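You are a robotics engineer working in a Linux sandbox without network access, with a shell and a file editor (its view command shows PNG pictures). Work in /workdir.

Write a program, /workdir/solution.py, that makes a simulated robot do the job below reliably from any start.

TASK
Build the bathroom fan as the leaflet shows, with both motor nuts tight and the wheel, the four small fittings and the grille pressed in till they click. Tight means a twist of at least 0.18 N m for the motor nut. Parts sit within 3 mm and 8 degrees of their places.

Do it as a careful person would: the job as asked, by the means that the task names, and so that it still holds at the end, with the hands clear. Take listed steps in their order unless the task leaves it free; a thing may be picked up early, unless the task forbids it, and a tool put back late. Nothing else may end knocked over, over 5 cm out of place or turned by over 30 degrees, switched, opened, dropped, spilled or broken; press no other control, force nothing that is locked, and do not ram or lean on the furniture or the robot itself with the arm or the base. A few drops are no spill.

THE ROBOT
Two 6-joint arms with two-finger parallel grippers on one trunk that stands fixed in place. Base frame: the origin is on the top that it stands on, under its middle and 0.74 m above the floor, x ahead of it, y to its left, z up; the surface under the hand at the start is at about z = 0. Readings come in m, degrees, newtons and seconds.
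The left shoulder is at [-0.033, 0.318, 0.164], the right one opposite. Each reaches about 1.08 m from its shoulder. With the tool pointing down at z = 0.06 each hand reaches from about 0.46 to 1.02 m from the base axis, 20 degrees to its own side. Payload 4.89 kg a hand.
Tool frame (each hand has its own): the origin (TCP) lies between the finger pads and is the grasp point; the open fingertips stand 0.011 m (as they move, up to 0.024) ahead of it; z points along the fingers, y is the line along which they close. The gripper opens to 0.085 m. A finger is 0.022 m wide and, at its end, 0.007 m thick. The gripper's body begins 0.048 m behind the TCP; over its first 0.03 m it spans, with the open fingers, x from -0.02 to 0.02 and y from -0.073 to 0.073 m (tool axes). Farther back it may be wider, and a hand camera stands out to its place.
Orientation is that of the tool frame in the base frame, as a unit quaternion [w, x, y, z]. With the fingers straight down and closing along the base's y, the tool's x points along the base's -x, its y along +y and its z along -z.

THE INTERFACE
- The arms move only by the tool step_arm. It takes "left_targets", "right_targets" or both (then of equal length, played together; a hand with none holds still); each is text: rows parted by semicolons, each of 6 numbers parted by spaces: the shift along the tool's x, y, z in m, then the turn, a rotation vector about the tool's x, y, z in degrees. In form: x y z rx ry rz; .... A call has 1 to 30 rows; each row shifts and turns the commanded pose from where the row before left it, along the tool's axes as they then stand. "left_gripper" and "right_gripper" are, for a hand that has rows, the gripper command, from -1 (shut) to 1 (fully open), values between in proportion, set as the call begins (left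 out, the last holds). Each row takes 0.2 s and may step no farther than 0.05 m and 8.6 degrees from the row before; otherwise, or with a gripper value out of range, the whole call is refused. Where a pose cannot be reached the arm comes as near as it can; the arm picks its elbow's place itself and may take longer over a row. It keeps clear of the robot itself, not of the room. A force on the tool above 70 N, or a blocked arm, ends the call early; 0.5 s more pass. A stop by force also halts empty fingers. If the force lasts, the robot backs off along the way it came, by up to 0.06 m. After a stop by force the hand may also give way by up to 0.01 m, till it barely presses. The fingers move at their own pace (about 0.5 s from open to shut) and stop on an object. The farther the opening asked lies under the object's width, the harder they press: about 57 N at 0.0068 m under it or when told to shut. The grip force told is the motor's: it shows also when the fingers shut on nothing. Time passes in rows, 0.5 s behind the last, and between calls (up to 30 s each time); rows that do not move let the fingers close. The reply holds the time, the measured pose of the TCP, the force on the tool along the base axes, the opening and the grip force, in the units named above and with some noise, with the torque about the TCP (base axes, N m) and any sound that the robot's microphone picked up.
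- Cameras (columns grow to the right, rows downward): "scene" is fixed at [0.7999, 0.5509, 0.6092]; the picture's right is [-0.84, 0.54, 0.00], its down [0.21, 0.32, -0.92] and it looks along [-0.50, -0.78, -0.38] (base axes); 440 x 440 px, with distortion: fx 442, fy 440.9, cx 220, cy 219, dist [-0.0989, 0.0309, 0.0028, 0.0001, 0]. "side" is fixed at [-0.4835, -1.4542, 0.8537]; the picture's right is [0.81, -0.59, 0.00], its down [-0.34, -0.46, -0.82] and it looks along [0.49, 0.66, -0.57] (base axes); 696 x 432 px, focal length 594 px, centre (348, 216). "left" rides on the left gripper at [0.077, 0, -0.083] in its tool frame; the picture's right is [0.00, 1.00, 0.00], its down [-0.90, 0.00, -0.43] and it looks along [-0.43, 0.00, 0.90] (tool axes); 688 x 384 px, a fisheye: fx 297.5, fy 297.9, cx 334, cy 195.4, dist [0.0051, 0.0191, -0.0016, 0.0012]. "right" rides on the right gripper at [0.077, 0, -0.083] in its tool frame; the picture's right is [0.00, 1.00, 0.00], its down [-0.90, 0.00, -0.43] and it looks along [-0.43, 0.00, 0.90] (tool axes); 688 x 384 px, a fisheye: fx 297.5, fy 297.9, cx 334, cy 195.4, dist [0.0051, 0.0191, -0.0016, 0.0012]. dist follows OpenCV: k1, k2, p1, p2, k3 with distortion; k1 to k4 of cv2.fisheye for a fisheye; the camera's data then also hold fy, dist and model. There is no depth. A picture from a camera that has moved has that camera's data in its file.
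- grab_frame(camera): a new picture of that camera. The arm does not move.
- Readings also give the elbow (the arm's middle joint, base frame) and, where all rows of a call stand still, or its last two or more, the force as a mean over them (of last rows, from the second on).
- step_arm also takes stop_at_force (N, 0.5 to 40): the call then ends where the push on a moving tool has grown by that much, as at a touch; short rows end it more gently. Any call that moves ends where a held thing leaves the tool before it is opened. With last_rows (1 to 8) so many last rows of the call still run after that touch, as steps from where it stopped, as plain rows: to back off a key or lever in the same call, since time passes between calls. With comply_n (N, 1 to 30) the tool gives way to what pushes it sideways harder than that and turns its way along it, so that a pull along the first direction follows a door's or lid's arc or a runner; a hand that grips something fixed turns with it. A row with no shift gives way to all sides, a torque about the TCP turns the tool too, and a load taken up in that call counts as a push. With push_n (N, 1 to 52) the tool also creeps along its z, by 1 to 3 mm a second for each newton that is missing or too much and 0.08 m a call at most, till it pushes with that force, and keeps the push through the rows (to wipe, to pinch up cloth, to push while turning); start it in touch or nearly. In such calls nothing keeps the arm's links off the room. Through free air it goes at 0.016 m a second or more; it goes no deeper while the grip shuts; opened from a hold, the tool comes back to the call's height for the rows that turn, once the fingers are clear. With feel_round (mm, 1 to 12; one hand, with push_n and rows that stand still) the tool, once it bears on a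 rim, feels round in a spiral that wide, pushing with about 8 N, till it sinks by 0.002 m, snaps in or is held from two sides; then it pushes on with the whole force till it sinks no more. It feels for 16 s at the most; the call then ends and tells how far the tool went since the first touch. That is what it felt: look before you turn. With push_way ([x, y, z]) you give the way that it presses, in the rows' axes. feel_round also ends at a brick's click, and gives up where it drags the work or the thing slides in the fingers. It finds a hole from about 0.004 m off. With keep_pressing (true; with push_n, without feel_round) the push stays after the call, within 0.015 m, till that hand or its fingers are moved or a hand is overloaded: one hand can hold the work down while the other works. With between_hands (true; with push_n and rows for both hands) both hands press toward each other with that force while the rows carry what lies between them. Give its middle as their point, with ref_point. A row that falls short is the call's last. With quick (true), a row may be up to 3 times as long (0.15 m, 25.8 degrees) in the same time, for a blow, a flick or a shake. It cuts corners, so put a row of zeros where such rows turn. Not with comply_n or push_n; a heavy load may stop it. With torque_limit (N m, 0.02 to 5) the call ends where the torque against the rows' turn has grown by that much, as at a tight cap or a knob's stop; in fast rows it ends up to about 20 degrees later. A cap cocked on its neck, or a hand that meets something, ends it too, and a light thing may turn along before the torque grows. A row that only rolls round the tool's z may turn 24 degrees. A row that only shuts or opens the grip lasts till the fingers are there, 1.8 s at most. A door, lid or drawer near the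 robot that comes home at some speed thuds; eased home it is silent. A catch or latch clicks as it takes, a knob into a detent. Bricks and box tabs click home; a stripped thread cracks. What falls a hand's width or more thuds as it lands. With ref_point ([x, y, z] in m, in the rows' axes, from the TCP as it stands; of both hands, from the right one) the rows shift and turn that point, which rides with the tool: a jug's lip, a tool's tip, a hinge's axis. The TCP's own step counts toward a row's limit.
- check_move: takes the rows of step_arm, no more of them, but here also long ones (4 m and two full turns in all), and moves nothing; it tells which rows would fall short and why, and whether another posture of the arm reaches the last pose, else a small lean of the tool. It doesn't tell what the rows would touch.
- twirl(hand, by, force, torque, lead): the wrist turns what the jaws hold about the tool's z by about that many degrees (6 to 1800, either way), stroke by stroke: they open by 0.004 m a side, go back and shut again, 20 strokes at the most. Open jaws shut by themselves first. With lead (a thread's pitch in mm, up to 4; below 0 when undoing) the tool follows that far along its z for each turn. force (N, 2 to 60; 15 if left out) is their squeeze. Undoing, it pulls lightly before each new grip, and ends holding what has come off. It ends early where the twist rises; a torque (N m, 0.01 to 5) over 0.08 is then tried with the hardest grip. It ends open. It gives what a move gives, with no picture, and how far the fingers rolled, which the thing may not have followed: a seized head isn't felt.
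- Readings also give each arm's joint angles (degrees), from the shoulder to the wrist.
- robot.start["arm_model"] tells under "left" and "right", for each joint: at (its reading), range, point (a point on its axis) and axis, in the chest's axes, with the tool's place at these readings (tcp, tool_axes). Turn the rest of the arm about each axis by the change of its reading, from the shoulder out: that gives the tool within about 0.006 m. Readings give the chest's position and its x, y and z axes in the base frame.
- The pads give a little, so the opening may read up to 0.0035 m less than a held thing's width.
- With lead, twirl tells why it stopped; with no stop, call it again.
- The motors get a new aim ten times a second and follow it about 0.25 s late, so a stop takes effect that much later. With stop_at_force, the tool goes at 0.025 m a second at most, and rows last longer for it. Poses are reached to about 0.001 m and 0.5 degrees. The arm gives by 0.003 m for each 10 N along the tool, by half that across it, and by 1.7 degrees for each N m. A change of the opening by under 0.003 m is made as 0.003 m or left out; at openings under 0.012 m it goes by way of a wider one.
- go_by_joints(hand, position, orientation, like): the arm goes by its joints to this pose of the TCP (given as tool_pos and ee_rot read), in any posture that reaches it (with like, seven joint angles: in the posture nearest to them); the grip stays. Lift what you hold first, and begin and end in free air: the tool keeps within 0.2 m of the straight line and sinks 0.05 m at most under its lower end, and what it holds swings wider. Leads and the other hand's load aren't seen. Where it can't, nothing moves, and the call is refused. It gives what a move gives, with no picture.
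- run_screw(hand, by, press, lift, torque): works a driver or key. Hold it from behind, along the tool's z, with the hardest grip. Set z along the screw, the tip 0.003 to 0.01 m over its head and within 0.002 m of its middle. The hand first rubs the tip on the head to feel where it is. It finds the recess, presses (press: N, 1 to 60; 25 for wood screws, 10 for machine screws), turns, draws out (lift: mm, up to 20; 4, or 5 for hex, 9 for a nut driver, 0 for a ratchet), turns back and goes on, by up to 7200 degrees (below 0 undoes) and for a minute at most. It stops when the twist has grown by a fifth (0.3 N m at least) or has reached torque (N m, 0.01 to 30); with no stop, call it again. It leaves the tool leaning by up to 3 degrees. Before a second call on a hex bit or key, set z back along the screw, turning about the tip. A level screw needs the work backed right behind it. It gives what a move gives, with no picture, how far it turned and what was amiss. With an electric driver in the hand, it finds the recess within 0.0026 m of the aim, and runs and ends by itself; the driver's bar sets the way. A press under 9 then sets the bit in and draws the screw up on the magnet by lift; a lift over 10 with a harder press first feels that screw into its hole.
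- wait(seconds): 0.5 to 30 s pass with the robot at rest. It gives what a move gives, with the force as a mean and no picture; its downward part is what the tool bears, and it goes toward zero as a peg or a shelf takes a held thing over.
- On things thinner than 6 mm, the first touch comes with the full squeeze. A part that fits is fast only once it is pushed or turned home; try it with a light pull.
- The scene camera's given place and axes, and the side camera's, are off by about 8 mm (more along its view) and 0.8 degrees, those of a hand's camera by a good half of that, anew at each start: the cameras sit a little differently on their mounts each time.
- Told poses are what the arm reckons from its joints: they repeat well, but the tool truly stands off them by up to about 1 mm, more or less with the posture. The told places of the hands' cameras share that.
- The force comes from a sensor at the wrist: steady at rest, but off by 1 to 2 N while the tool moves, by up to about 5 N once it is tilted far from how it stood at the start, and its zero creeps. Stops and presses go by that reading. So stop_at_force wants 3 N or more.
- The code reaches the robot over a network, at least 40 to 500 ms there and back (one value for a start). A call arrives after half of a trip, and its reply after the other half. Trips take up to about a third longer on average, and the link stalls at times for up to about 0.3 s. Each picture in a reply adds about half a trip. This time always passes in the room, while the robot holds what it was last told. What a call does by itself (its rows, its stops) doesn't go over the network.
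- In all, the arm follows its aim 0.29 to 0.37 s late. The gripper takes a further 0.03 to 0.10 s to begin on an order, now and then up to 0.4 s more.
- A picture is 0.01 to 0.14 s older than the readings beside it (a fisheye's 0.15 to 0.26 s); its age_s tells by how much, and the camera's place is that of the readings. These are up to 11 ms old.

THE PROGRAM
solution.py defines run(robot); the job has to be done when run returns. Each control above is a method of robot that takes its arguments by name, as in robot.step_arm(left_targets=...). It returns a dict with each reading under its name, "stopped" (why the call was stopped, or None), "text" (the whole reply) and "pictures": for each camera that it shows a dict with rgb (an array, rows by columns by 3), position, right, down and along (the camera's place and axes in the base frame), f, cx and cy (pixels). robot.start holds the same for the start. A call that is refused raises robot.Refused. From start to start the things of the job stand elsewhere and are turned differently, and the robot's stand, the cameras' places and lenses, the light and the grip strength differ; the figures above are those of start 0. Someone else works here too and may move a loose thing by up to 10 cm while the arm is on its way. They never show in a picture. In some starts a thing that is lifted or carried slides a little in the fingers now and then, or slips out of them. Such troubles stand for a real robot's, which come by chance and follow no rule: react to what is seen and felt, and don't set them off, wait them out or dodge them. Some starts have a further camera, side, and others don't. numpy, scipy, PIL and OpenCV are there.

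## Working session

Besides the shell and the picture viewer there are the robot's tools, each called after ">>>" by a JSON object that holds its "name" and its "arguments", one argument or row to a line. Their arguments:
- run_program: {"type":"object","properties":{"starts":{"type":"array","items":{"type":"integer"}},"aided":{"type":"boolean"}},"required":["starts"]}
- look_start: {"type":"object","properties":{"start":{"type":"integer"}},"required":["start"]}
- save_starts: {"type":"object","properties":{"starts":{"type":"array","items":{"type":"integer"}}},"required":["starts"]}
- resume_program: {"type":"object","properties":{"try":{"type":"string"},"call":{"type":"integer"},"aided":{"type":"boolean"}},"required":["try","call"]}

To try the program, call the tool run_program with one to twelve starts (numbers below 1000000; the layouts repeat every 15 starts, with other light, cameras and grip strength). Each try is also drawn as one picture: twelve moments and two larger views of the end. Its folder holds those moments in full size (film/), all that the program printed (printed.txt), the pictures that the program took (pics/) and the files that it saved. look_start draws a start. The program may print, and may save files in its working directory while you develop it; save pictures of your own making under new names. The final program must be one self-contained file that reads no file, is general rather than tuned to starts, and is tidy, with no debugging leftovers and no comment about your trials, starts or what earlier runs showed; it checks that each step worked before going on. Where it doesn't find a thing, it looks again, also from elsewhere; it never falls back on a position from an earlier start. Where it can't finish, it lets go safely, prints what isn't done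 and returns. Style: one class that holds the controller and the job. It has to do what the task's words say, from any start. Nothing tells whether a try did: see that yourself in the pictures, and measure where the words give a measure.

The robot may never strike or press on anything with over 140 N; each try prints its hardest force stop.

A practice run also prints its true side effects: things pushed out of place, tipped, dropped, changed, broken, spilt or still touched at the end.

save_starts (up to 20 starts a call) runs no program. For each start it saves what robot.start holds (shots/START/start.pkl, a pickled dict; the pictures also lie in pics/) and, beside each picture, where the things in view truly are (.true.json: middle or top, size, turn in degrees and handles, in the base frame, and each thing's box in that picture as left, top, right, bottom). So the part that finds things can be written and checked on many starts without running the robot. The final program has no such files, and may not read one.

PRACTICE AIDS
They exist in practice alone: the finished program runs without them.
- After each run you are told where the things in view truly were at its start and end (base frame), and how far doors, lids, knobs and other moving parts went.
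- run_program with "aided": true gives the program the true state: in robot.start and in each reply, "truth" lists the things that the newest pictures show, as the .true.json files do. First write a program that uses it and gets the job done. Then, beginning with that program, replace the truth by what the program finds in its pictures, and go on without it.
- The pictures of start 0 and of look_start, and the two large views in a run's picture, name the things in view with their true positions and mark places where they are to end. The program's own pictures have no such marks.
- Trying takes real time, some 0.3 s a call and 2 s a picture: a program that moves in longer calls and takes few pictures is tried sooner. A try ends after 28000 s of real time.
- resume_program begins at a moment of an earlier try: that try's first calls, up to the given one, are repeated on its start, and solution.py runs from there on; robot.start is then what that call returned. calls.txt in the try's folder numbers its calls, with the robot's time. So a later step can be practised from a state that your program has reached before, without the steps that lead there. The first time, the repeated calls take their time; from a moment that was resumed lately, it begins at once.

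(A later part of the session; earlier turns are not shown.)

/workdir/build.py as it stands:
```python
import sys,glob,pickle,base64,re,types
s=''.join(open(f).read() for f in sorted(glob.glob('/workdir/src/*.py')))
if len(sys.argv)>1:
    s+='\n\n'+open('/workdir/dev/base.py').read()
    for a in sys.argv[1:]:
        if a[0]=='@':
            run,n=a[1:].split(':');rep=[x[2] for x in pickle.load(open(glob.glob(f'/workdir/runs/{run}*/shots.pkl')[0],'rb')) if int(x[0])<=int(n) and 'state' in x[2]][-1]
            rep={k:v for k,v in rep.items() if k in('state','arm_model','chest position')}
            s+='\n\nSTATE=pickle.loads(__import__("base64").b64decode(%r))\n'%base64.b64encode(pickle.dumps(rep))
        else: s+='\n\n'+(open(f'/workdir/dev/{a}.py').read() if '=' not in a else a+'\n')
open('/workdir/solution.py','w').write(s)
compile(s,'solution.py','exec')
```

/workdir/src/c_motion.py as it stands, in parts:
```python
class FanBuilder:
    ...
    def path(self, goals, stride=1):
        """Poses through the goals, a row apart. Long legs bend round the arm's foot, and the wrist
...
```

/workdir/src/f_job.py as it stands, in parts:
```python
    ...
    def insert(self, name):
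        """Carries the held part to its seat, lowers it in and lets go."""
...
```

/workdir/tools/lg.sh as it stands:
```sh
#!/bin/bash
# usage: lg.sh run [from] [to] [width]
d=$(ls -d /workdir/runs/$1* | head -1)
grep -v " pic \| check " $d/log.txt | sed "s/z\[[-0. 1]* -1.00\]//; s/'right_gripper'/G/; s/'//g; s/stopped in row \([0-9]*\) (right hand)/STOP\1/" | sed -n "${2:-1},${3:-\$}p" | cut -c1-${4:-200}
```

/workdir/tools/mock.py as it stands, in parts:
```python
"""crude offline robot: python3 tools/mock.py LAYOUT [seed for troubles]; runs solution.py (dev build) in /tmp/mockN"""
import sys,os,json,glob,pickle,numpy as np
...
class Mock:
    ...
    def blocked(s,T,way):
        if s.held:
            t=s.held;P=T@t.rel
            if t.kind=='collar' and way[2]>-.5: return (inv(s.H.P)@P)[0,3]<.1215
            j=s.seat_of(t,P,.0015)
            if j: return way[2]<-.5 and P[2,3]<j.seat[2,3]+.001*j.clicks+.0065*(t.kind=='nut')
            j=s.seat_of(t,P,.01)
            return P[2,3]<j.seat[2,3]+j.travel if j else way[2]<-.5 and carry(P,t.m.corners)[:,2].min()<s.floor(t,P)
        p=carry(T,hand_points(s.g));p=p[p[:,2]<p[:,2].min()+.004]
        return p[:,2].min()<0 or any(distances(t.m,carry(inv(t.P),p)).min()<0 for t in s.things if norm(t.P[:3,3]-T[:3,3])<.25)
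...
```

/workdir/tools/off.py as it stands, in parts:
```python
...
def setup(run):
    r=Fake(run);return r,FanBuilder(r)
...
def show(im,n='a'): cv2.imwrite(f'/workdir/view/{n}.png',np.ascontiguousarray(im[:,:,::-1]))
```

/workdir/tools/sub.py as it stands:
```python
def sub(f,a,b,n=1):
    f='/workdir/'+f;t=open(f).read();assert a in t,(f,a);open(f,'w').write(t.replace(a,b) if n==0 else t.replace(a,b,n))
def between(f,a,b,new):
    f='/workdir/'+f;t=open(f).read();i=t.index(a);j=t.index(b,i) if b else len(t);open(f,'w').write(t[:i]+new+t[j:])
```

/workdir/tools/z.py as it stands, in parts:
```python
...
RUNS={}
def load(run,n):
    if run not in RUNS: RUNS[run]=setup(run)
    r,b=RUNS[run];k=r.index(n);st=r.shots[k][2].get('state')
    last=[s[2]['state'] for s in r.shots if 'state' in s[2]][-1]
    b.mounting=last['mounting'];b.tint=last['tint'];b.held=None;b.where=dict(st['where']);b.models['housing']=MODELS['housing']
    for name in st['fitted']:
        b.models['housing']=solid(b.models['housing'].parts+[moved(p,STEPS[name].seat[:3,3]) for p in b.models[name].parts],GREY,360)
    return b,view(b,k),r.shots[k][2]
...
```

```bash
cd /workdir && cat tools/off.py tools/z.py tools/zo.py tools/ov.py tools/shape.py /tmp/s1.py; ls runs; ls
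```

```text
"""offline harness: replays stored pictures through the program's vision"""
import sys,glob,pickle,time,numpy as np,cv2
import os
if os.path.exists("/workdir/view/a.png"): os.remove("/workdir/view/a.png")
src=''.join(open(f).read() for f in sorted(glob.glob('/workdir/src/*.py')))
exec(compile(src,'sol','exec'),globals())
time=Record(sleep=lambda s:0,time=time.time)
def f3(v,k=1000,n=1): return '['+' '.join('%.*f'%(n,x*k) for x in np.ravel(v))+']'
class Fake:
    def __init__(s,run):
        s.shots=[x for x in pickle.load(open(glob.glob(f'/workdir/runs/{run}*/shots.pkl')[0],'rb'))]
        s.start={**s.shots[0][2],'pictures':{'right':s.shots[0][1]}}; s.k=0
    def grab_frame(s,camera):
        n,p,r=s.shots[s.k]; return {**r,'pictures':{'right':p}}
    def index(s,n): return [x[0] for x in s.shots].index(str(n))
def setup(run):
    r=Fake(run);return r,FanBuilder(r)
def view(b,k):
    b.robot.k=k;return b.snapshot()
KIND={'fan housing':'housing','motor mount':'mount','fan motor':'motor','duct collar':'collar','motor nut':'nut','motor capacitor':'capacitor','blower wheel':'wheel','fan grille':'grille','fan receptacle':'receptacle','cable gland':'gland','humidity sensor':'sensor','fan parts board':'board','fan grille board':'board'}
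def truths(r,ks=None):
    out=[]
    for k,(n,p,rep) in enumerate(r.shots):
        if ks is not None and k not in ks: continue
        for t in rep.get('truth',[]):
            if t['name'] in KIND and not any(o['name']==t['name'] and norm(np.subtract(o['centre'],t['centre']))<.008 for o in out): out.append({**t,'kind':KIND[t['name']]})
    return out
def tpose(t):
    m=MODELS[t['kind']];return shift(*t['centre'])@turn(z=t['yaw'])@shift(*-m.centre)
def overlay(b,v,names=None,z=2,mask=True):
    im=cv2.resize(np.clip(255*(v.image/255)**.8,0,255).astype(np.uint8),None,fx=z,fy=z,interpolation=cv2.INTER_CUBIC)
    if mask: im[cv2.morphologyEx(cv2.resize(v.clear,None,fx=z,fy=z,interpolation=0),cv2.MORPH_GRADIENT,np.ones((2,2)))>0]=(0,255,255)
    for n in names or b.where:
        e=expected_edges(v,b.models[n],b.where[n],b.scene(n))
        if len(e.points)==0: continue
        o,w=match_edges(v,e,2)
        for u,oo,ww in zip(e.pixels,o,w): cv2.circle(im,tuple((((u+.5)*z-.5)*8).round().astype(int).tolist()),8,(0,255,0) if abs(oo)<1.1 and ww>.15 else (255,0,255),-1,cv2.LINE_AA,3)
    return im
def show(im,n='a'): cv2.imwrite(f'/workdir/view/{n}.png',np.ascontiguousarray(im[:,:,::-1]))
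"""close-ups: python3 tools/z.py KIND half size cols RUN:shot ... (or RUN for the nearest ones)"""
import sys;sys.path.insert(0,'/workdir/tools')
from t_zoom import *
RUNS={}
def load(run,n):
    if run not in RUNS: RUNS[run]=setup(run)
    r,b=RUNS[run];k=r.index(n);st=r.shots[k][2].get('state')
    last=[s[2]['state'] for s in r.shots if 'state' in s[2]][-1]
    b.mounting=last['mounting'];b.tint=last['tint'];b.held=None;b.where=dict(st['where']);b.models['housing']=MODELS['housing']
    for name in st['fitted']:
        b.models['housing']=solid(b.models['housing'].parts+[moved(p,STEPS[name].seat[:3,3]) for p in b.models[name].parts],GREY,360)
    return b,view(b,k),r.shots[k][2]
def near(run,kind,dmax=.2):
    if run not in RUNS: RUNS[run]=setup(run)
    r,b=RUNS[run];out=[]
    for n,p,rep in r.shots:
        for t in rep.get('truth',[]):
            d=norm(np.subtract(t['centre'],p['position']))
            if KIND.get(t['name'])==kind and d<dmax: out.append((n,d,t))
    return out
def label(im,s): cv2.putText(im,s,(3,12),0,.42,(0,0,0),3);cv2.putText(im,s,(3,12),0,.42,(255,255,255),1);return im
def sheet(ims,cols):
    ims=ims+[ims[0]*0]*(-len(ims)%cols);return np.vstack([np.hstack(ims[i:i+cols]) for i in range(0,len(ims),cols)])
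if __name__=='__main__':
    kind,half,size,cols=sys.argv[1],float(sys.argv[2])/1000,int(sys.argv[3]),int(sys.argv[4]);ims=[]
    for a in sys.argv[5:]:
        run,_,ns=a.partition(':')
        c=near(run,kind,.5 if ns else .17)
        if ns: c=[min([x for x in c if x[0]==n],key=lambda x:x[1]) for n in ns.split(",") if any(x[0]==n for x in c)]
        else: print(run,[(n,round(float(d),2)) for n,d,t in c]);continue
        for n,d,t in c:
            b,v,rep=load(run,n);ims.append(label(crop(v,np.array(t['centre']),half,size)[0],f"{n} d{d*1000:.0f} t{t.get('tilt',0):.0f} y{t['yaw']:.0f}"))
    if ims: show(sheet(ims,cols))
"""overlay close-ups after a fit from the truth: python3 tools/zo.py KIND half size cols RUN:shots"""
import sys;sys.path.insert(0,'/workdir/tools')
from z import *
def truepose(t,kind):
    m=MODELS[kind];return shift(*t['centre'])@turn(z=t['yaw'])@shift(*-m.centre)
if __name__=='__main__':
    kind,half,size,cols=sys.argv[1],float(sys.argv[2])/1000,int(sys.argv[3]),int(sys.argv[4]);ims=[]
    name=kind if kind in STEPS or kind=='housing' else kind+' 1'
    for a in sys.argv[5:]:
        run,_,ns=a.partition(':');c=near(run,kind,.5)
        for n in ns.split(','):
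            raw=n.endswith('r');n=n.rstrip('r')
            n,d,t=min([x for x in c if x[0]==n],key=lambda x:x[1]);b,v,rep=load(run,n)
            if name in rep['state']['fitted']: b.models['housing']=MODELS['housing']
            P0=truepose(t,kind);b.where={k:p for k,p in b.where.items() if kind_of(k)!=kind}
            P,s=(lambda f:(f.pose,f.share))(b.fit(name,P0,[v],(2,2,.5,0,0,1)))
            print(n,'share %.2f'%s,f3(P[:3,3]-P0[:3,3]))
            im=crop_over(b,v,name,P,None,half,size,True)
            ims+=[label(im[:,:size].copy(),n)]*raw+[label(im[:,size:].copy(),n)]
    show(sheet(ims,cols))
"""whole-picture overlay from the program's own state: python3 tools/ov.py RUN shot[,shot] [names] [zoom]"""
import sys;sys.path.insert(0,'/workdir/tools')
from z import *
ims=[]
for n in sys.argv[2].split(','):
    b,v,rep=load(sys.argv[1],n);names=sys.argv[3].split(',') if len(sys.argv)>3 and sys.argv[3] else None
    h=rep['state']['held']
    if h: b.where[h['name']]=v.tool@inv(h['grip'])
    for k in names or []:
        f=b.fit(k,b.where[k],[v],(2,2,0,0,0,1));b.where[k],s=f.pose,f.share;print(n,k,'%.2f'%s)
    ims.append(overlay(b,v,names,float(sys.argv[4]) if len(sys.argv)>4 else 2))
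show(np.vstack(ims))
"""shape fit on stored close-ups"""
import sys;sys.path.insert(0,'/workdir/tools')
from zo import *
def gather(kind,runs,dmax,test=lambda t,rep:True,every=1):
    out=[]
    for run in runs:
        for n,d,t in near(run,kind,dmax)[::every]:
            r,b=RUNS[run];rep=r.shots[r.index(n)][2]
            if not test(t,rep): continue
            b,v,rep=load(run,n);c=np.array(t['centre'])
            if sample(v.clear,project(v,c[None])[None])[0,0]<.99: continue
            out.append(Record(b=b,v=v,t=t,n=n,run=run,where={k:p for k,p in b.where.items() if kind_of(k)!=kind},H=b.models['housing']))
    return out
def cost(name,model,items,slack=(2,2,.3,0,0,2),spans=(4,2.5,2)):
    tot=[];sh=[]
    for it in items:
        b=it.b;b.where=it.where;b.models['housing']=it.H;b.models[name]=model
        P,s=(lambda f:(f.pose,f.share))(b.fit(name,it.P,[it.v],slack,spans));e=expected_edges(it.v,model,P,b.scene(name));it.fit=P
        if len(e.points)<8: continue
        o,w=match_edges(it.v,e,2);w=np.minimum(3*w,1);tot.append(np.mean(w*np.minimum(o**2,1.5)+(1-w)*1.5));sh.append(s)
    return np.mean(tot),np.mean(sh)
def optimise(name,make,p,items,steps=(.6,.3,.15),**k):
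    p=dict(p);best=cost(name,make(**p),items,**k);print('start',best)
    for it in items: it.P=it.fit
    for st in steps:
        for key in p:
            for sgn in (1,-1):
                moved_=False
                while True:
                    q={**p,key:p[key]+sgn*st};c=cost(name,make(**q),items,**k)
                    if c[0]<best[0]-1e-3: p,best,moved_=q,c,True
                    else: break
                if moved_: break
        print(st,{k_:round(v,2) for k_,v in p.items()},np.round(best,3),flush=True)
    cost(name,make(**p),items,**k)
    return p
def showfit(name,model,items,half,size=200,cols=6):
    ims=[]
    for it in items:
        it.b.where=it.where;it.b.models[name]=model;it.b.models['housing']=it.H
        ims.append(label(crop_over(it.b,it.v,name,it.fit,None,half,size,False),it.run[-2:]+':'+it.n))
    show(sheet(ims,cols))
import sys;sys.path.insert(0,'/workdir/tools')
from shape import *
I=gather('nut',['019_start0','019_start4','019_start12','018_start7'],.24,lambda t,rep:t.get('tilt',0)<2 and t['centre'][2]<.016)
print(len(I));I=I[::max(1,len(I)//18)][:18]
for it in I: it.P=shift(*it.t['centre'][:2],.006*(it.t['centre'][2]>.011))
def make(r,z0,h,hole): return solid([tube(0,0,r,z0,h,BRASS),tube(0,0,7.5,0,z0,BRASS),tube(0,0,hole,-.05,h+.05,BLACK)],BRASS)
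p=optimise('nut 1',make,dict(r=12.8,z0=4,h=15,hole=3),I)
showfit('nut 1',make(**p),I,.02)
002_start0
003_start0
004_start0
005_start0
006_start0
007_start0
008_start0
009_start0
010_start0
011_start0
012_start0
013_start0
014_start0
015_start0
016_start1
016_start2
016_start3
016_start4
016_start5
016_start6
016_start7
016_start8
017_start0
017_start2
017_start7
017_start9
018_start0
018_start12
018_start2
018_start4
018_start7
018_start9
019_start0
019_start12
019_start2
019_start4
mock4
mock7
build.py
dev
pics
runs
shots
solution.py
src
start0
tools
view
```

```bash
cd /workdir && python3 - <<'E'
import sys;sys.path.insert(0,'tools')
from sub import *
sub('tools/mock.py',"if t.kind=='collar' and way[2]>-.5: return","if way[2]>.5: return False\n            if t.kind=='collar' and way[2]>-.5: return")
E
export OMP_NUM_THREADS=1; python3 build.py j "ORDER=['mount 1','mount 2','motor','gland','receptacle','sensor','capacitor','collar','nut 1','nut 2','wheel','grille']"; (time python3 tools/mock.py 4) 2>&1 | tail -8 & (python3 tools/mock.py 7 | tail -8); wait
```

```text
not fitted: []

real	1m24.521s
user	1m22.197s
sys	0m0.495s
nut 1: it does not come away in the fingers
nut 1: it does not come away in the fingers
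not fitted: []
```

>>> {"name": "run_program", "arguments": {
  "starts": [0,2,4,7,9,12],
  "aided": true
}}

```text
start 0: the program ran to its end; ended at 753 s after 531 calls; force stops 0; side effects: bfan nut1 is still touched; bfan grille is still touched; picture: runs/020_start0/film.png
truly, at the start (base frame, m): fan housing middle [0.35, -0.568, 0.041], turned -86.0 degrees; motor mount middle [0.095, -0.319, 0.006], turned -152.0 degrees; fan motor middle [0.325, -0.855, 0.038], turned -90.0 degrees; motor mount middle [0.083, -0.178, 0.006], turned 159.0 degrees; duct collar middle [0.44, -0.949, 0.051], turned -124.0 degrees; motor nut middle [0.265, -0.13, 0.008], turned -90.0 degrees; motor capacitor middle [0.308, -0.976, 0.019], turned -60.0 degrees; motor nut middle [0.233, -0.373, 0.014], turned 159.0 degrees; blower wheel middle [0.432, -0.825, 0.019], turned -90.0 degrees; fan grille middle [0.383, -0.3, 0.023], turned -90.0 degrees; fan receptacle middle [0.242, -0.805, 0.021], turned -90.0 degrees; cable gland middle [0.147, -0.971, 0.014], turned 29.0 degrees; humidity sensor middle [0.242, -0.97, 0.022], turned -90.0 degrees; orange crew t-shirt middle [0.192, 0.143, 0.044], its own corners (two of the hem, then the upper outer ends) [[0.098, 0.135, 0.003], [0.202, 0.162, 0.002], [0.111, 0.014, 0.012], [0.123, 0.202, 0.001]], the middle of its top edge [0.302, 0.111, 0.004], 12% lying open; fan parts board middle [0.35, -0.89, 0.006], turned -90.0 degrees; fan grille board middle [0.35, -0.3, 0.006], turned -90.0 degrees
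truly, at the end (base frame, m): fan housing middle [0.35, -0.569, 0.041], turned -87.0 degrees; motor mount middle [0.353, -0.626, 0.026], turned 86.0 degrees; fan motor middle [0.35, -0.565, 0.04], turned -86.0 degrees; motor mount middle [0.346, -0.503, 0.026], turned -3.0 degrees; duct collar middle [0.357, -0.686, 0.048], turned -87.0 degrees; motor nut middle [0.346, -0.502, 0.042], turned -140.0 degrees; motor capacitor middle [0.417, -0.5, 0.059], turned 31.0 degrees; motor nut middle [0.46, -0.396, 0.028], turned 159.0 degrees; blower wheel middle [0.432, -0.825, 0.019], turned -90.0 degrees; fan grille middle [0.386, -0.303, 0.022], turned -91.0 degrees; fan receptacle middle [0.276, -0.509, 0.055], turned -87.0 degrees; cable gland middle [0.284, -0.628, 0.054], turned 93.0 degrees; humidity sensor middle [0.427, -0.62, 0.057], turned -87.0 degrees; fan grille board middle [0.353, -0.303, 0.006], turned -91.0 degrees; fan leaflet middle [0.618, -0.555, 0.133], turned -89.0 degrees; orange crew t-shirt middle [0.192, 0.143, 0.044], its own corners (two of the hem, then the upper outer ends) [[0.098, 0.135, 0.003], [0.202, 0.162, 0.002], [0.111, 0.014, 0.012], [0.123, 0.202, 0.001]], the middle of its top edge [0.302, 0.111, 0.004], 12% lying open
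missing board 1
missing grille
sensor: it has not gone home
sensor: there is no room to take it
sensor: there is no room to take it
sensor: there is no room to take it
sensor: there is no room to take it
sensor: there is no room to take it
sensor: there is no room to take it
sensor: there is no room to take it
sensor: there is no room to take it
sensor: there is no room to take it
sensor: there is no room to take it
sensor: there is no room to take it
nut 2: there is no room to take it
nut 2: something is in the way of setting it down
nut 2: something is in the way of setting it down
nut 2: something is in the way of setting it down
nut 2: something is in the way of setting it down
nut 2: something is in the way of setting it down
nut 2: something is in the way of setting it down
nut 2: something is in the way of setting it down
nut 2: something is in the way of setting it down
nut 2: something is in the way of setting it down
nut 2: something is in the way of setting it down
nut 2: something is in the way of setting it down
Traceback (most recent call last):
  File "solution.py", line 1360, in run
    try: main(spy)
         ~~~~^^^^^
  File "solution.py", line 1403, in main
    if not b.install(n) and b.held: b.set_down()
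                                    ~~~~~~~~~~^^
  File "solution.py", line 1170, in set_down
    raise RuntimeError('something is in the way of setting it down')
RuntimeError: something is in the way of setting it down

start 2: the program ran to its end; ended at 935 s after 619 calls; force stops 0; side effects: bfan grille is still touched; picture: runs/020_start2/film.png
truly, at the start (base frame, m): fan housing middle [0.348, -0.606, 0.041], turned -94.0 degrees; motor mount middle [0.284, -0.141, 0.006], turned -20.0 degrees; fan motor middle [0.332, -0.846, 0.038], turned 93.0 degrees; motor mount middle [0.241, -0.147, 0.006], turned -10.0 degrees; duct collar middle [0.427, -0.976, 0.051], turned 1.0 degrees; motor nut middle [0.221, -0.195, 0.014], turned 149.0 degrees; motor capacitor middle [0.371, -1.005, 0.019], turned 128.0 degrees; motor nut middle [0.241, -0.358, 0.014], turned -84.0 degrees; blower wheel middle [0.43, -0.833, 0.019], turned -87.0 degrees; fan grille middle [0.383, -0.3, 0.023], turned -90.0 degrees; fan receptacle middle [0.251, -0.796, 0.016], turned 68.0 degrees; cable gland middle [0.217, -0.92, 0.02], turned -57.0 degrees; humidity sensor middle [0.249, -0.989, 0.022], turned -87.0 degrees; fan parts board middle [0.352, -0.903, 0.006], turned -87.0 degrees; orange crew t-shirt middle [0.192, 0.143, 0.044], its own corners (two of the hem, then the upper outer ends) [[0.098, 0.135, 0.003], [0.202, 0.162, 0.002], [0.111, 0.014, 0.012], [0.123, 0.202, 0.001]], the middle of its top edge [0.302, 0.111, 0.004], 12% lying open; fan grille board middle [0.35, -0.3, 0.006], turned -90.0 degrees
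truly, at the end (base frame, m): fan housing middle [0.344, -0.603, 0.041], turned -94.0 degrees; motor mount middle [0.339, -0.661, 0.026], turned -21.0 degrees; fan motor middle [0.344, -0.599, 0.04], turned 86.0 degrees; motor mount middle [0.349, -0.537, 0.026], turned 178.0 degrees; duct collar middle [0.335, -0.721, 0.048], turned -94.0 degrees; motor nut middle [0.34, -0.661, 0.042], turned 72.0 degrees; motor capacitor middle [0.373, -1.003, 0.019], turned 38.0 degrees; motor nut middle [0.349, -0.537, 0.042], turned -172.0 degrees; blower wheel middle [0.344, -0.599, 0.067], turned -91.0 degrees; fan grille middle [0.345, -0.599, 0.092], turned -94.0 degrees; fan receptacle middle [0.279, -0.534, 0.055], turned 86.0 degrees; cable gland middle [0.27, -0.654, 0.054], turned 14.0 degrees; humidity sensor middle [0.41, -0.664, 0.056], turned -95.0 degrees; fan leaflet middle [0.629, -0.569, 0.133], turned -92.0 degrees; fan grille board middle [0.35, -0.3, 0.006], turned -90.0 degrees; fan parts board middle [0.352, -0.903, 0.006], turned -87.0 degrees
capacitor: there is no room to take it
capacitor: there is no room to take it
capacitor: there is no room to take it
capacitor: there is no room to take it
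capacitor: there is no room to take it
capacitor: there is no room to take it
capacitor: there is no room to take it
capacitor: there is no room to take it
capacitor: there is no room to take it
capacitor: there is no room to take it
capacitor: there is no room to take it
capacitor: there is no room to take it
grille: the fingers met something on their way down
not fitted: ['capacitor']

start 4: the program ran to its end; ended at 1240 s after 1430 calls; force stops 0; side effects: none; picture: runs/020_start4/film.png
truly, at the start (base frame, m): fan housing middle [0.304, -0.58, 0.041], turned 168.0 degrees; motor mount middle [0.245, -0.334, 0.012], turned -18.0 degrees; fan motor middle [0.325, -0.855, 0.038], turned -90.0 degrees; motor mount middle [0.271, -0.143, 0.006], turned 65.0 degrees; duct collar middle [0.423, -0.99, 0.051], turned -67.0 degrees; motor nut middle [0.081, -0.28, 0.008], turned -176.0 degrees; motor capacitor middle [0.281, -0.985, 0.019], turned 47.0 degrees; motor nut middle [0.233, -0.39, 0.014], turned -90.0 degrees; blower wheel middle [0.436, -0.81, 0.019], turned 101.0 degrees; fan grille middle [0.383, -0.3, 0.023], turned -90.0 degrees; fan receptacle middle [0.272, -0.808, 0.016], turned -57.0 degrees; cable gland middle [0.132, -0.864, 0.014], turned -53.0 degrees; humidity sensor middle [0.242, -0.97, 0.022], turned -90.0 degrees; fan parts board middle [0.35, -0.89, 0.006], turned -90.0 degrees; orange crew t-shirt middle [0.192, 0.143, 0.044], its own corners (two of the hem, then the upper outer ends) [[0.098, 0.135, 0.003], [0.202, 0.162, 0.002], [0.111, 0.014, 0.012], [0.123, 0.202, 0.001]], the middle of its top edge [0.302, 0.111, 0.004], 12% lying open; fan grille board middle [0.35, -0.3, 0.006], turned -90.0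 degrees
truly, at the end (base frame, m): fan housing middle [0.304, -0.579, 0.041], turned 168.0 degrees; motor mount middle [0.248, -0.568, 0.026], turned -36.0 degrees; fan motor middle [0.308, -0.581, 0.04], turned -12.0 degrees; motor mount middle [0.369, -0.594, 0.026], turned -49.0 degrees; duct collar middle [0.188, -0.555, 0.048], turned 168.0 degrees; motor nut middle [0.081, -0.28, 0.008], turned -176.0 degrees; motor capacitor middle [0.352, -0.662, 0.059], turned -76.0 degrees; motor nut middle [0.233, -0.39, 0.014], turned -90.0 degrees; blower wheel middle [0.308, -0.581, 0.067], turned 117.0 degrees; fan grille middle [0.383, -0.3, 0.023], turned -90.0 degrees; fan receptacle middle [0.381, -0.524, 0.055], turned -12.0 degrees; cable gland middle [0.264, -0.499, 0.054], turned -89.0 degrees; humidity sensor middle [0.235, -0.636, 0.056], turned 167.0 degrees; fan grille board middle [0.35, -0.3, 0.006], turned -90.0 degrees; orange crew t-shirt middle [0.192, 0.143, 0.044], its own corners (two of the hem, then the upper outer ends) [[0.098, 0.135, 0.003], [0.202, 0.162, 0.002], [0.111, 0.014, 0.012], [0.123, 0.202, 0.001]], the middle of its top edge [0.302, 0.111, 0.004], 12% lying open; fan leaflet middle [0.627, -0.593, 0.133], turned -91.0 degrees
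missing board 1
mount 2: there is no room to take it
mount 2: the fingers met something on their way down
collar: there is no room to press it
collar: no view of that place is within reach
collar: no view of that place is within reach
collar: no view of that place is within reach
collar: no view of that place is within reach
collar: no view of that place is within reach
collar: no view of that place is within reach
collar: no view of that place is within reach
collar: no view of that place is within reach
collar: no view of that place is within reach
collar: no view of that place is within reach
collar: no view of that place is within reach
nut 1: there is no room to take it
nut 1: no view of that place is within reach
nut 1: no view of that place is within reach
nut 1: no view of that place is within reach
nut 1: no view of that place is within reach
nut 1: no view of that place is within reach
nut 1: no view of that place is within reach
nut 1: no view of that place is within reach
nut 1: no view of that place is within reach
nut 1: no view of that place is within reach
nut 1: no view of that place is within reach
nut 1: no view of that place is within reach
nut 2: there is no room to take it
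nut 2: no view of that place is within reach
nut 2: no view of that place is within reach
nut 2: no view of that place is within reach
nut 2: no view of that place is within reach
nut 2: no view of that place is within reach
nut 2: no view of that place is within reach
nut 2: no view of that place is within reach
nut 2: no view of that place is within reach
nut 2: no view of that place is within reach
nut 2: no view of that place is within reach
nut 2: no view of that place is within reach
grille: it is no longer there
grille: it is no longer there
grille: it is no longer there
grille: it is no longer there
grille: it is no longer there
grille: it is no longer there
grille: it is no longer there
grille: it is no longer there
grille: it is no longer there
grille: it is no longer there
grille: it is no longer there
grille: it is no longer there
not fitted: ['nut 1', 'nut 2', 'collar', 'grille']

start 7: the program ran to its end; ended at 500 s after 380 calls; force stops 0; side effects: bfan nut1 is still touched; bfan grille is still touched; picture: runs/020_start7/film.png
truly, at the start (base frame, m): fan housing middle [0.368, -0.596, 0.041], turned -88.0 degrees; motor mount middle [0.16, -0.139, 0.006], turned 84.0 degrees; fan motor middle [0.325, -0.855, 0.038], turned -90.0 degrees; motor mount middle [0.253, -0.135, 0.006], turned 65.0 degrees; duct collar middle [0.408, -0.93, 0.051], turned 94.0 degrees; motor nut middle [0.19, -0.278, 0.01], turned 24.0 degrees; motor capacitor middle [0.284, -0.966, 0.019], turned 117.0 degrees; motor nut middle [0.232, -0.394, 0.014], turned -90.0 degrees; blower wheel middle [0.432, -0.825, 0.019], turned -90.0 degrees; fan grille middle [0.383, -0.305, 0.023], turned -90.0 degrees; fan receptacle middle [0.24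, -0.791, 0.016], turned 76.0 degrees; cable gland middle [0.15, -0.845, 0.014], turned 135.0 degrees; humidity sensor middle [0.242, -0.97, 0.022], turned -90.0 degrees; fan parts board middle [0.35, -0.89, 0.006], turned -90.0 degrees; fan grille board middle [0.35, -0.305, 0.006], turned -90.0 degrees
truly, at the end (base frame, m): fan housing middle [0.369, -0.594, 0.041], turned -88.0 degrees; motor mount middle [0.367, -0.528, 0.026], turned -93.0 degrees; fan motor middle [0.369, -0.589, 0.04], turned -88.0 degrees; motor mount middle [0.37, -0.651, 0.026], turned -61.0 degrees; duct collar middle [0.373, -0.712, 0.048], turned -88.0 degrees; motor nut middle [0.19, -0.278, 0.01], turned 24.0 degrees; motor capacitor middle [0.437, -0.527, 0.059], turned 170.0 degrees; motor nut middle [0.477, -0.428, 0.023], turned 143.0 degrees; blower wheel middle [0.432, -0.825, 0.019], turned -90.0 degrees; fan grille middle [0.383, -0.306, 0.022], turned -90.0 degrees; fan receptacle middle [0.296, -0.532, 0.055], turned 91.0 degrees; cable gland middle [0.3, -0.652, 0.054], turned -147.0 degrees; humidity sensor middle [0.44, -0.647, 0.056], turned -88.0 degrees; fan grille board middle [0.35, -0.305, 0.006], turned -90.0 degrees; fan leaflet middle [0.626, -0.557, 0.133], turned -93.0 degrees; orange crew t-shirt middle [0.192, 0.143, 0.044], its own corners (two of the hem, then the upper outer ends) [[0.098, 0.135, 0.003], [0.202, 0.162, 0.002], [0.111, 0.014, 0.012], [0.123, 0.202, 0.001]], the middle of its top edge [0.302, 0.111, 0.004], 12% lying open
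missing board 1
nut 1: there is no room to take it
nut 1: something is in the way of setting it down
nut 1: something is in the way of setting it down
nut 1: something is in the way of setting it down
nut 1: something is in the way of setting it down
nut 1: something is in the way of setting it down
nut 1: something is in the way of setting it down
nut 1: something is in the way of setting it down
nut 1: something is in the way of setting it down
nut 1: something is in the way of setting it down
nut 1: something is in the way of setting it down
nut 1: something is in the way of setting it down
Traceback (most recent call last):
  File "solution.py", line 1360, in run
    try: main(spy)
         ~~~~^^^^^
  File "solution.py", line 1403, in main
    if not b.install(n) and b.held: b.set_down()
                                    ~~~~~~~~~~^^
  File "solution.py", line 1170, in set_down
    raise RuntimeError('something is in the way of setting it down')
RuntimeError: something is in the way of setting it down

start 9: the program ran to its end; ended at 967 s after 597 calls; force stops 0; side effects: bfan grille is still touched; picture: runs/020_start9/film.png
truly, at the start (base frame, m): fan housing middle [0.349, -0.59, 0.041], turned 76.0 degrees; motor mount middle [0.292, -0.14, 0.006], turned 68.0 degrees; fan motor middle [0.325, -0.855, 0.038], turned -90.0 degrees; motor mount middle [0.139, -0.148, 0.006], turned 96.0 degrees; duct collar middle [0.406, -0.951, 0.051], turned 144.0 degrees; motor nut middle [0.087, -0.268, 0.008], turned -43.0 degrees; motor capacitor middle [0.29, -0.987, 0.019], turned 123.0 degrees; motor nut middle [0.233, -0.39, 0.014], turned -90.0 degrees; blower wheel middle [0.432, -0.825, 0.019], turned -90.0 degrees;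 fan grille middle [0.383, -0.3, 0.023], turned -90.0 degrees; fan receptacle middle [0.269, -0.779, 0.016], turned -178.0 degrees; cable gland middle [0.066, -0.941, 0.014], turned 150.0 degrees; humidity sensor middle [0.242, -0.97, 0.022], turned -90.0 degrees; fan parts board middle [0.35, -0.89, 0.006], turned -90.0 degrees; orange crew t-shirt middle [0.192, 0.143, 0.044], its own corners (two of the hem, then the upper outer ends) [[0.098, 0.135, 0.003], [0.202, 0.162, 0.002], [0.111, 0.014, 0.012], [0.123, 0.202, 0.001]], the middle of its top edge [0.302, 0.111, 0.004], 12% lying open; fan grille board middle [0.35, -0.3, 0.006], turned -90.0 degrees
truly, at the end (base frame, m): fan housing middle [0.344, -0.596, 0.041], turned 75.0 degrees; motor mount middle [0.326, -0.66, 0.026], turned -99.0 degrees; fan motor middle [0.343, -0.601, 0.04], turned -106.0 degrees; motor mount middle [0.359, -0.54, 0.026], turned 6.0 degrees; duct collar middle [0.374, -0.482, 0.048], turned 75.0 degrees; motor nut middle [0.326, -0.66, 0.042], turned 155.0 degrees; motor capacitor middle [0.259, -0.639, 0.059], turned 155.0 degrees; motor nut middle [0.359, -0.54, 0.042], turned 163.0 degrees; blower wheel middle [0.343, -0.601, 0.067], turned -93.0 degrees; fan grille middle [0.342, -0.6, 0.092], turned -105.0 degrees; fan receptacle middle [0.269, -0.779, 0.016], turned -177.0 degrees; cable gland middle [0.426, -0.561, 0.054], turned -154.0 degrees; humidity sensor middle [0.291, -0.523, 0.056], turned 74.0 degrees; fan leaflet middle [0.63, -0.616, 0.133], turned -92.0 degrees; fan parts board middle [0.35, -0.89, 0.006], turned -90.0 degrees; fan grille board middle [0.35, -0.3, 0.006], turned -90.0 degrees
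receptacle: there is no room to take it
receptacle: there is no room to take it
receptacle: there is no room to take it
receptacle: there is no room to take it
receptacle: there is no room to take it
receptacle: there is no room to take it
receptacle: there is no room to take it
receptacle: there is no room to take it
receptacle: there is no room to take it
receptacle: there is no room to take it
receptacle: there is no room to take it
receptacle: there is no room to take it
nut 1: the housing has moved
grille: the hand did not get through
not fitted: ['receptacle']

start 12: the program ran to its end; ended at 1270 s after 939 calls; force stops 0; side effects: bfan grille is still touched; picture: runs/020_start12/film.png
truly, at the start (base frame, m): fan housing middle [0.293, -0.583, 0.041], turned -161.0 degrees; motor mount middle [0.138, -0.256, 0.006], turned 50.0 degrees; fan motor middle [0.325, -0.855, 0.038], turned -90.0 degrees; motor mount middle [0.132, -0.133, 0.006], turned -79.0 degrees; duct collar middle [0.462, -0.975, 0.051], turned -66.0 degrees; motor nut middle [0.073, -0.255, 0.008], turned 145.0 degrees; motor capacitor middle [0.355, -0.993, 0.019], turned -3.0 degrees; motor nut middle [0.233, -0.39, 0.014], turned -90.0 degrees; blower wheel middle [0.432, -0.825, 0.019], turned -90.0 degrees; fan grille middle [0.383, -0.3, 0.023], turned -90.0 degrees; fan receptacle middle [0.273, -0.78, 0.016], turned 109.0 degrees; cable gland middle [0.124, -0.866, 0.014], turned 47.0 degrees; humidity sensor middle [0.234, -0.992, 0.016], turned -42.0 degrees; fan parts board middle [0.35, -0.89, 0.006], turned -90.0 degrees
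truly, at the end (base frame, m): fan housing middle [0.297, -0.58, 0.041], turned -161.0 degrees; motor mount middle [0.36, -0.559, 0.026], turned -149.0 degrees; fan motor middle [0.3, -0.579, 0.04], turned 18.0 degrees; motor mount middle [0.242, -0.599, 0.026], turned -90.0 degrees; duct collar middle [0.185, -0.619, 0.048], turned -161.0 degrees; motor nut middle [0.359, -0.559, 0.042], turned 65.0 degrees; motor capacitor middle [0.38, -0.627, 0.059], turned 79.0 degrees; motor nut middle [0.242, -0.599, 0.042], turned -144.0 degrees; blower wheel middle [0.3, -0.579, 0.067], turned -87.0 degrees; fan grille middle [0.301, -0.579, 0.092], turned -161.0 degrees; fan receptacle middle [0.335, -0.493, 0.055], turned 18.0 degrees; cable gland middle [0.221, -0.532, 0.054], turned -129.0 degrees; humidity sensor middle [0.266, -0.665, 0.056], turned 20.0 degrees; fan grille board middle [0.35, -0.3, 0.006], turned -90.0 degrees; fan leaflet middle [0.636, -0.594, 0.133], turned -89.0 degrees; fan parts board middle [0.35, -0.89, 0.006], turned -90.0 degrees
missing nut 2
gland: there is no room to press it
gland: no view of that place is within reach
gland: no view of that place is within reach
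gland: no view of that place is within reach
gland: no view of that place is within reach
gland: no view of that place is within reach
gland: no view of that place is within reach
gland: no view of that place is within reach
gland: no view of that place is within reach
gland: no view of that place is within reach
gland: no view of that place is within reach
gland: no view of that place is within reach
collar: it has left the fingers
wheel: the fingers met something on their way down
grille: the hand did not get through
not fitted: ['gland']
```

```bash
cd /workdir; for s in 0 2 4 7 9 12; do echo == $s; tools/lg.sh 020_start$s | grep -n ">>" | sed -n 1,16p | cut -c1-150; done
```

```text
== 0
11:   >> foot 0 [60.1 -420.0 115.0] tilt 0 yaw 0.0
12:   >> housing 0 [348.8 -568.9 41.0] tilt 0 yaw -86.5 | err [-1.2 -0.9 0.0] tilt 0 yaw -86.0
13:   >> MISSING board 1
14:   >> board 2 0 [348.8 -890.8 6.0] tilt 0 yaw 89.9 | err [-1.2 -0.8 0.0] tilt 0 yaw -90.0
15:   >> mount 1 0 [82.0 -177.1 6.0] tilt 0 yaw -180.0 | err [-1.0 0.9 0.0] tilt 0 yaw 159.0
16:   >> mount 2 0 [94.0 -319.0 6.0] tilt 0 yaw -180.0 | err [-1.0 0.0 0.0] tilt 0 yaw -152.0
17:   >> motor 0 [323.9 -856.0 38.0] tilt 0 yaw 90.2 | err [-1.1 -1.0 -0.0] tilt 0 yaw -90.0
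18:   >> nut 1 0 [264.5 -129.5 7.6] tilt 0 yaw -180.0 | err [-0.5 0.5 -0.4] tilt 0 yaw -90.0
19:   >> nut 2 0 [230.4 -368.8 12.2] tilt 90 yaw 27.0 | err [-2.6 4.2 -1.8] tilt 0 yaw 159.0
20:   >> wheel 0 [431.1 -825.8 19.0] tilt 0 yaw 180.0 | err [-0.9 -0.8 0.0] tilt 0 yaw -90.0
21:   >> gland 0 [145.6 -971.3 14.0] tilt 0 yaw -180.0 | err [-1.4 -0.3 0.0] tilt 0 yaw 29.0
22:   >> receptacle 0 [240.6 -805.6 21.0] tilt 0 yaw 89.7 | err [-1.4 -0.6 0.0] tilt 0 yaw -90.0
23:   >> sensor 0 [241.1 -970.1 22.0] tilt 0 yaw 89.5 | err [-0.9 -0.1 -0.0] tilt 0 yaw -90.0
24:   >> capacitor 0 [306.7 -976.6 18.5] tilt 90 yaw -149.5 | err [-1.3 -0.6 -0.5] tilt 90 yaw -60.0
25:   >> collar 0 [440.2 -949.3 51.0] tilt 0 yaw -124.3 | err [0.2 -0.3 -0.0] tilt 0 yaw -124.0
26:   >> MISSING grille
== 2
11:   >> foot 0 [60.2 -420.2 115.0] tilt 0 yaw 0.0
12:   >> housing 0 [347.0 -605.3 41.0] tilt 0 yaw -94.8 | err [-1.0 0.7 0.0] tilt 0 yaw -94.0
13:   >> board 1 0 [350.3 -902.7 6.0] tilt 0 yaw 93.0 | err [-1.7 0.3 0.0] tilt 0 yaw -87.0
14:   >> board 2 0 [348.4 -299.8 6.0] tilt 0 yaw 89.6 | err [-1.6 0.2 0.0] tilt 0 yaw -90.0
15:   >> mount 1 0 [240.8 -145.7 6.0] tilt 0 yaw -180.0 | err [-0.2 1.3 0.0] tilt 0 yaw -10.0
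16:   >> mount 2 0 [283.3 -140.0 6.0] tilt 0 yaw -180.0 | err [-0.7 1.0 0.0] tilt 0 yaw -20.0
17:   >> motor 0 [330.8 -845.5 38.0] tilt 0 yaw 92.3 | err [-1.2 0.5 -0.0] tilt 0 yaw 93.0
18:   >> nut 1 0 [241.2 -356.3 13.5] tilt 0 yaw 180.0 | err [0.2 1.7 -0.5] tilt 0 yaw -84.0
19:   >> nut 2 0 [220.9 -193.4 13.5] tilt 0 yaw -180.0 | err [-0.1 1.6 -0.5] tilt 0 yaw 149.0
20:   >> wheel 0 [429.1 -833.4 19.0] tilt 0 yaw -180.0 | err [-0.9 -0.4 0.0] tilt 0 yaw -87.0
21:   >> gland 0 [214.8 -919.8 20.0] tilt 0 yaw -180.0 | err [-2.2 0.2 -0.0] tilt 0 yaw -57.0
22:   >> receptacle 0 [249.4 -795.3 16.0] tilt 90 yaw -111.3 | err [-1.6 0.7 -0.0] tilt 90 yaw 68.0
23:   >> sensor 0 [247.5 -987.6 22.0] tilt 0 yaw 91.0 | err [-1.5 1.4 -0.0] tilt 0 yaw -87.0
24:   >> capacitor 0 [370.0 -1005.4 18.5] tilt 90 yaw 38.8 | err [-1.0 -0.4 -0.5] tilt 90 yaw 128.0
25:   >> collar 0 [426.5 -976.6 51.0] tilt 0 yaw 1.0 | err [-0.5 -0.6 -0.0] tilt 0 yaw 1.0
26:   >> grille 0 [384.3 -299.6 22.5] tilt 0 yaw 89.6 | err [1.3 0.4 -0.5] tilt 0 yaw -90.0
== 4
11:   >> foot 0 [59.9 -420.1 115.0] tilt 0 yaw 0.0
12:   >> housing 0 [302.5 -579.9 41.0] tilt 0 yaw 167.4 | err [-1.5 0.1 0.0] tilt 0 yaw 168.0
13:   >> MISSING board 1
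14:   >> board 2 0 [348.2 -891.3 6.0] tilt 0 yaw 89.6 | err [-1.8 -1.3 0.0] tilt 0 yaw -90.0
15:   >> mount 1 0 [270.6 -143.0 6.0] tilt 0 yaw -180.0 | err [-0.4 -0.0 0.0] tilt 0 yaw 65.0
16:   >> mount 2 0 [244.2 -333.7 12.3] tilt 116 yaw 154.8 | err [-0.8 0.3 0.3] tilt 0 yaw -18.0
17:   >> motor 0 [322.8 -856.0 38.0] tilt 0 yaw 89.8 | err [-2.2 -1.0 -0.0] tilt 0 yaw -90.0
18:   >> nut 1 0 [79.4 -278.9 7.6] tilt 0 yaw -180.0 | err [-1.6 1.1 -0.4] tilt 0 yaw -176.0
19:   >> nut 2 0 [231.1 -385.2 12.2] tilt 90 yaw 25.7 | err [-1.9 4.8 -1.8] tilt 0 yaw -90.0
20:   >> wheel 0 [434.0 -811.8 19.0] tilt 0 yaw -180.0 | err [-2.0 -1.8 0.0] tilt 0 yaw 101.0
21:   >> gland 0 [129.7 -863.4 14.0] tilt 0 yaw 180.0 | err [-2.3 0.6 0.0] tilt 0 yaw -53.0
22:   >> receptacle 0 [270.2 -808.1 16.0] tilt 90 yaw -58.2 | err [-1.8 -0.1 -0.0] tilt 90 yaw -57.0
23:   >> sensor 0 [239.8 -970.1 22.0] tilt 0 yaw 89.9 | err [-2.2 -0.1 -0.0] tilt 0 yaw -90.0
24:   >> capacitor 0 [277.9 -985.4 18.5] tilt 90 yaw -100.3 | err [-3.1 -0.4 -0.5] tilt 90 yaw 47.0
25:   >> collar 0 [422.0 -991.0 51.0] tilt 0 yaw -67.6 | err [-1.0 -1.0 -0.0] tilt 0 yaw -67.0
26:   >> grille 0 [382.6 -295.7 16.5] tilt 0 yaw 89.6 | err [-0.4 4.3 -6.5] tilt 0 yaw -90.0
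== 7
11:   >> foot 0 [60.0 -420.0 115.0] tilt 0 yaw 0.0
12:   >> housing 0 [368.1 -595.3 41.0] tilt 0 yaw -88.1 | err [0.1 0.7 0.0] tilt 0 yaw -88.0
13:   >> MISSING board 1
14:   >> board 2 0 [349.6 -889.9 6.0] tilt 0 yaw 89.7 | err [-0.4 0.1 0.0] tilt 0 yaw -90.0
15:   >> mount 1 0 [160.9 -136.9 6.0] tilt 0 yaw -180.0 | err [0.9 2.1 0.0] tilt 0 yaw 84.0
16:   >> mount 2 0 [254.6 -133.1 6.0] tilt 0 yaw -180.0 | err [1.6 1.9 0.0] tilt 0 yaw 65.0
17:   >> motor 0 [325.2 -854.8 38.0] tilt 0 yaw 90.1 | err [0.2 0.2 -0.0] tilt 0 yaw -90.0
18:   >> nut 1 0 [232.2 -388.7 12.2] tilt 90 yaw 5.6 | err [0.2 5.3 -1.8] tilt 0 yaw -90.0
19:   >> nut 2 0 [190.2 -277.1 9.1] tilt 21 yaw -97.7 | err [0.2 0.9 -0.9] tilt 30 yaw 24.0
20:   >> wheel 0 [432.0 -825.2 19.0] tilt 0 yaw 180.0 | err [0.0 -0.2 0.0] tilt 0 yaw -90.0
21:   >> gland 0 [149.9 -843.4 14.0] tilt 0 yaw 180.0 | err [-0.1 1.6 0.0] tilt 0 yaw 135.0
22:   >> receptacle 0 [239.5 -790.2 16.0] tilt 90 yaw 75.4 | err [-0.5 0.8 -0.0] tilt 90 yaw 76.0
23:   >> sensor 0 [242.0 -969.2 22.0] tilt 0 yaw 90.0 | err [-0.0 0.8 -0.0] tilt 0 yaw -90.0
24:   >> capacitor 0 [283.1 -965.4 18.5] tilt 90 yaw -153.6 | err [-0.9 0.6 -0.5] tilt 90 yaw 117.0
25:   >> collar 0 [408.1 -930.7 51.0] tilt 0 yaw 94.1 | err [0.1 -0.7 -0.0] tilt 0 yaw 94.0
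26:   >> grille 0 [349.3 -252.2 16.5] tilt 0 yaw -0.9 | err [-33.7 52.8 -6.5] tilt 0 yaw -90.0
== 9
11:   >> foot 0 [60.0 -420.1 115.0] tilt 0 yaw 0.0
12:   >> housing 0 [348.4 -591.2 41.0] tilt 0 yaw 75.4 | err [-0.6 -1.2 0.0] tilt 0 yaw 76.0
13:   >> board 1 0 [349.7 -301.5 6.0] tilt 0 yaw 89.7 | err [-0.3 -1.5 0.0] tilt 0 yaw -90.0
14:   >> board 2 0 [349.0 -892.2 6.0] tilt 0 yaw 89.8 | err [-1.0 -2.2 0.0] tilt 0 yaw -90.0
15:   >> mount 1 0 [291.5 -141.7 6.0] tilt 0 yaw 180.0 | err [-0.5 -1.7 0.0] tilt 0 yaw 68.0
16:   >> mount 2 0 [139.0 -148.2 6.0] tilt 0 yaw -180.0 | err [-0.0 -0.2 0.0] tilt 0 yaw 96.0
17:   >> motor 0 [324.2 -856.8 38.0] tilt 0 yaw 89.9 | err [-0.8 -1.8 -0.0] tilt 0 yaw -90.0
18:   >> nut 1 0 [86.9 -267.7 7.6] tilt 0 yaw 180.0 | err [-0.1 0.3 -0.4] tilt 0 yaw -43.0
19:   >> nut 2 0 [233.2 -391.0 13.5] tilt 0 yaw 180.0 | err [0.2 -1.0 -0.5] tilt 0 yaw -90.0
20:   >> wheel 0 [431.2 -827.3 19.0] tilt 0 yaw -180.0 | err [-0.8 -2.3 0.0] tilt 0 yaw -90.0
21:   >> gland 0 [64.0 -941.2 14.0] tilt 0 yaw 180.0 | err [-2.0 -0.2 0.0] tilt 0 yaw 150.0
22:   >> receptacle 0 [267.6 -780.1 16.0] tilt 90 yaw -178.4 | err [-1.4 -1.1 -0.0] tilt 90 yaw -178.0
23:   >> sensor 0 [241.2 -970.9 22.0] tilt 0 yaw 90.1 | err [-0.8 -0.9 -0.0] tilt 0 yaw -90.0
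24:   >> capacitor 0 [288.1 -988.2 18.5] tilt 90 yaw -142.6 | err [-1.9 -1.2 -0.5] tilt 90 yaw 123.0
25:   >> collar 0 [405.4 -952.9 51.0] tilt 0 yaw 143.7 | err [-0.6 -1.9 -0.0] tilt 0 yaw 144.0
26:   >> grille 0 [384.0 -301.5 22.5] tilt 0 yaw 89.8 | err [1.0 -1.5 -0.5] tilt 0 yaw -90.0
== 12
11:   >> foot 0 [60.0 -419.8 115.0] tilt 0 yaw 0.0
12:   >> housing 0 [294.3 -582.1 41.0] tilt 0 yaw -161.4 | err [1.3 0.9 0.0] tilt 0 yaw -161.0
13:   >> board 1 0 [350.9 -299.5 6.0] tilt 0 yaw 90.0 | err [0.9 0.5 0.0] tilt 0 yaw -90.0
14:   >> board 2 0 [351.2 -889.9 6.0] tilt 0 yaw 89.9 | err [1.2 0.1 0.0] tilt 0 yaw -90.0
15:   >> mount 1 0 [138.2 -255.0 6.0] tilt 0 yaw -180.0 | err [0.2 1.0 0.0] tilt 0 yaw 50.0
16:   >> mount 2 0 [132.0 -131.7 6.0] tilt 0 yaw -180.0 | err [-0.0 1.3 0.0] tilt 0 yaw -79.0
17:   >> motor 0 [326.0 -854.8 38.0] tilt 0 yaw 90.0 | err [1.0 0.2 -0.0] tilt 0 yaw -90.0
18:   >> nut 1 0 [73.6 -253.9 7.6] tilt 0 yaw -180.0 | err [0.6 1.1 -0.4] tilt 0 yaw 145.0
19:   >> MISSING nut 2
20:   >> wheel 0 [433.3 -825.1 19.0] tilt 0 yaw -180.0 | err [1.3 -0.1 0.0] tilt 0 yaw -90.0
21:   >> gland 0 [124.4 -865.8 14.0] tilt 0 yaw -180.0 | err [0.4 0.2 0.0] tilt 0 yaw 47.0
22:   >> receptacle 0 [274.0 -780.1 16.0] tilt 90 yaw 108.9 | err [1.0 -0.1 -0.0] tilt 90 yaw 109.0
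23:   >> sensor 0 [235.1 -991.4 16.0] tilt 90 yaw -41.9 | err [1.1 0.6 -0.0] tilt 90 yaw -42.0
24:   >> capacitor 0 [356.4 -992.5 18.5] tilt 90 yaw 157.0 | err [1.4 0.5 -0.5] tilt 90 yaw -3.0
25:   >> collar 0 [464.5 -975.1 51.0] tilt 0 yaw -66.0 | err [2.5 -0.1 -0.0] tilt 0 yaw -66.0
26:   >> grille 0 [384.3 -299.5 22.5] tilt 0 yaw 90.0 | err [1.3 0.5 -0.5] tilt 0 yaw -90.0
```

```bash
cd /workdir && cat tools/t_zoom.py | head -30; cat > /tmp/v1.py <<'E'
import sys;sys.path.insert(0,'/workdir/tools')
from z import *
r,b=setup('020_start0');RUNS['020_start0']=(r,b)
print([s[0] for s in r.shots][:12])
ims=[]
for run in ('020_start0','020_start7'):
  r,b=setup(run);RUNS[run]=(r,b)
  row=[]
  for k in (3,4):
    b,v,rep=load(run,r.shots[k][0]);row.append(np.clip(v.image,0,255).astype(np.uint8))
  ims.append(np.hstack(row))
show(np.vstack(ims))
E
python3 /tmp/v1.py
```

```text
import sys;sys.path.insert(0,'/workdir/tools')
from off import *
def crop(v,p,half,size=300):
    """perspective close-up centred on p, half = half width in m"""
    o=v.pose[:3,3];z=unit(p-o);x=unit(np.cross(v.pose[:3,1],z));y=np.cross(z,x)
    g=(np.mgrid[0:size,0:size][::-1].transpose(1,2,0)+.5)/size*2-1
    px=project(v,p+half*(g[...,:1]*x+g[...,1:]*y)).astype(np.float32)
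    im=np.clip(255*(np.maximum(cv2.remap(v.image,px[...,0],px[...,1],cv2.INTER_CUBIC),0)/255)**.7,0,255).astype(np.uint8)
    def to(P):
        d=P-o;d=d/(d@z)[:,None]*norm(p-o);return (np.c_[d@x,d@y]/half+1)/2*size-.5
    return im,to
def crop_over(b,v,name,pose,p=None,half=.03,size=300,both=True):
    m=b.models[name];im,to=crop(v,carry(pose,m.centre) if p is None else p,half,size);raw=im.copy()
    e=expected_edges(v,m,pose,b.scene(name))
    if len(e.points):
        o,w=match_edges(v,e,2)
        for u,oo,ww in zip(to(e.points),o,w): cv2.circle(im,tuple((u*8).round().astype(int).tolist()),10,(0,255,0) if abs(oo)<1.1 and ww>.15 else (255,0,255),-1,cv2.LINE_AA,3)
    return np.hstack([raw,im]) if both else im
if __name__=='__main__':
    rowsl=[]
    for s,k in ((4,5),(6,7),(2,8)):
        r,b=setup(f'016_start{s}');b.mounting,P=pickle.load(open(f'view/cal_{s}.pkl','rb'));v=view(b,k)
        rowsl.append(np.hstack([crop_over(b,v,'housing',P,carry(P,np.array(p)/1000),.035,300,False) for p in ((60,-70,35),(-60,-70,35),(60,70,35),(-60,70,35),(62,0,30))]))
    show(np.vstack(rowsl))
['4', '7', '10', '13', '16', '19', '22', '25', '28', '33', '42', '45']
```

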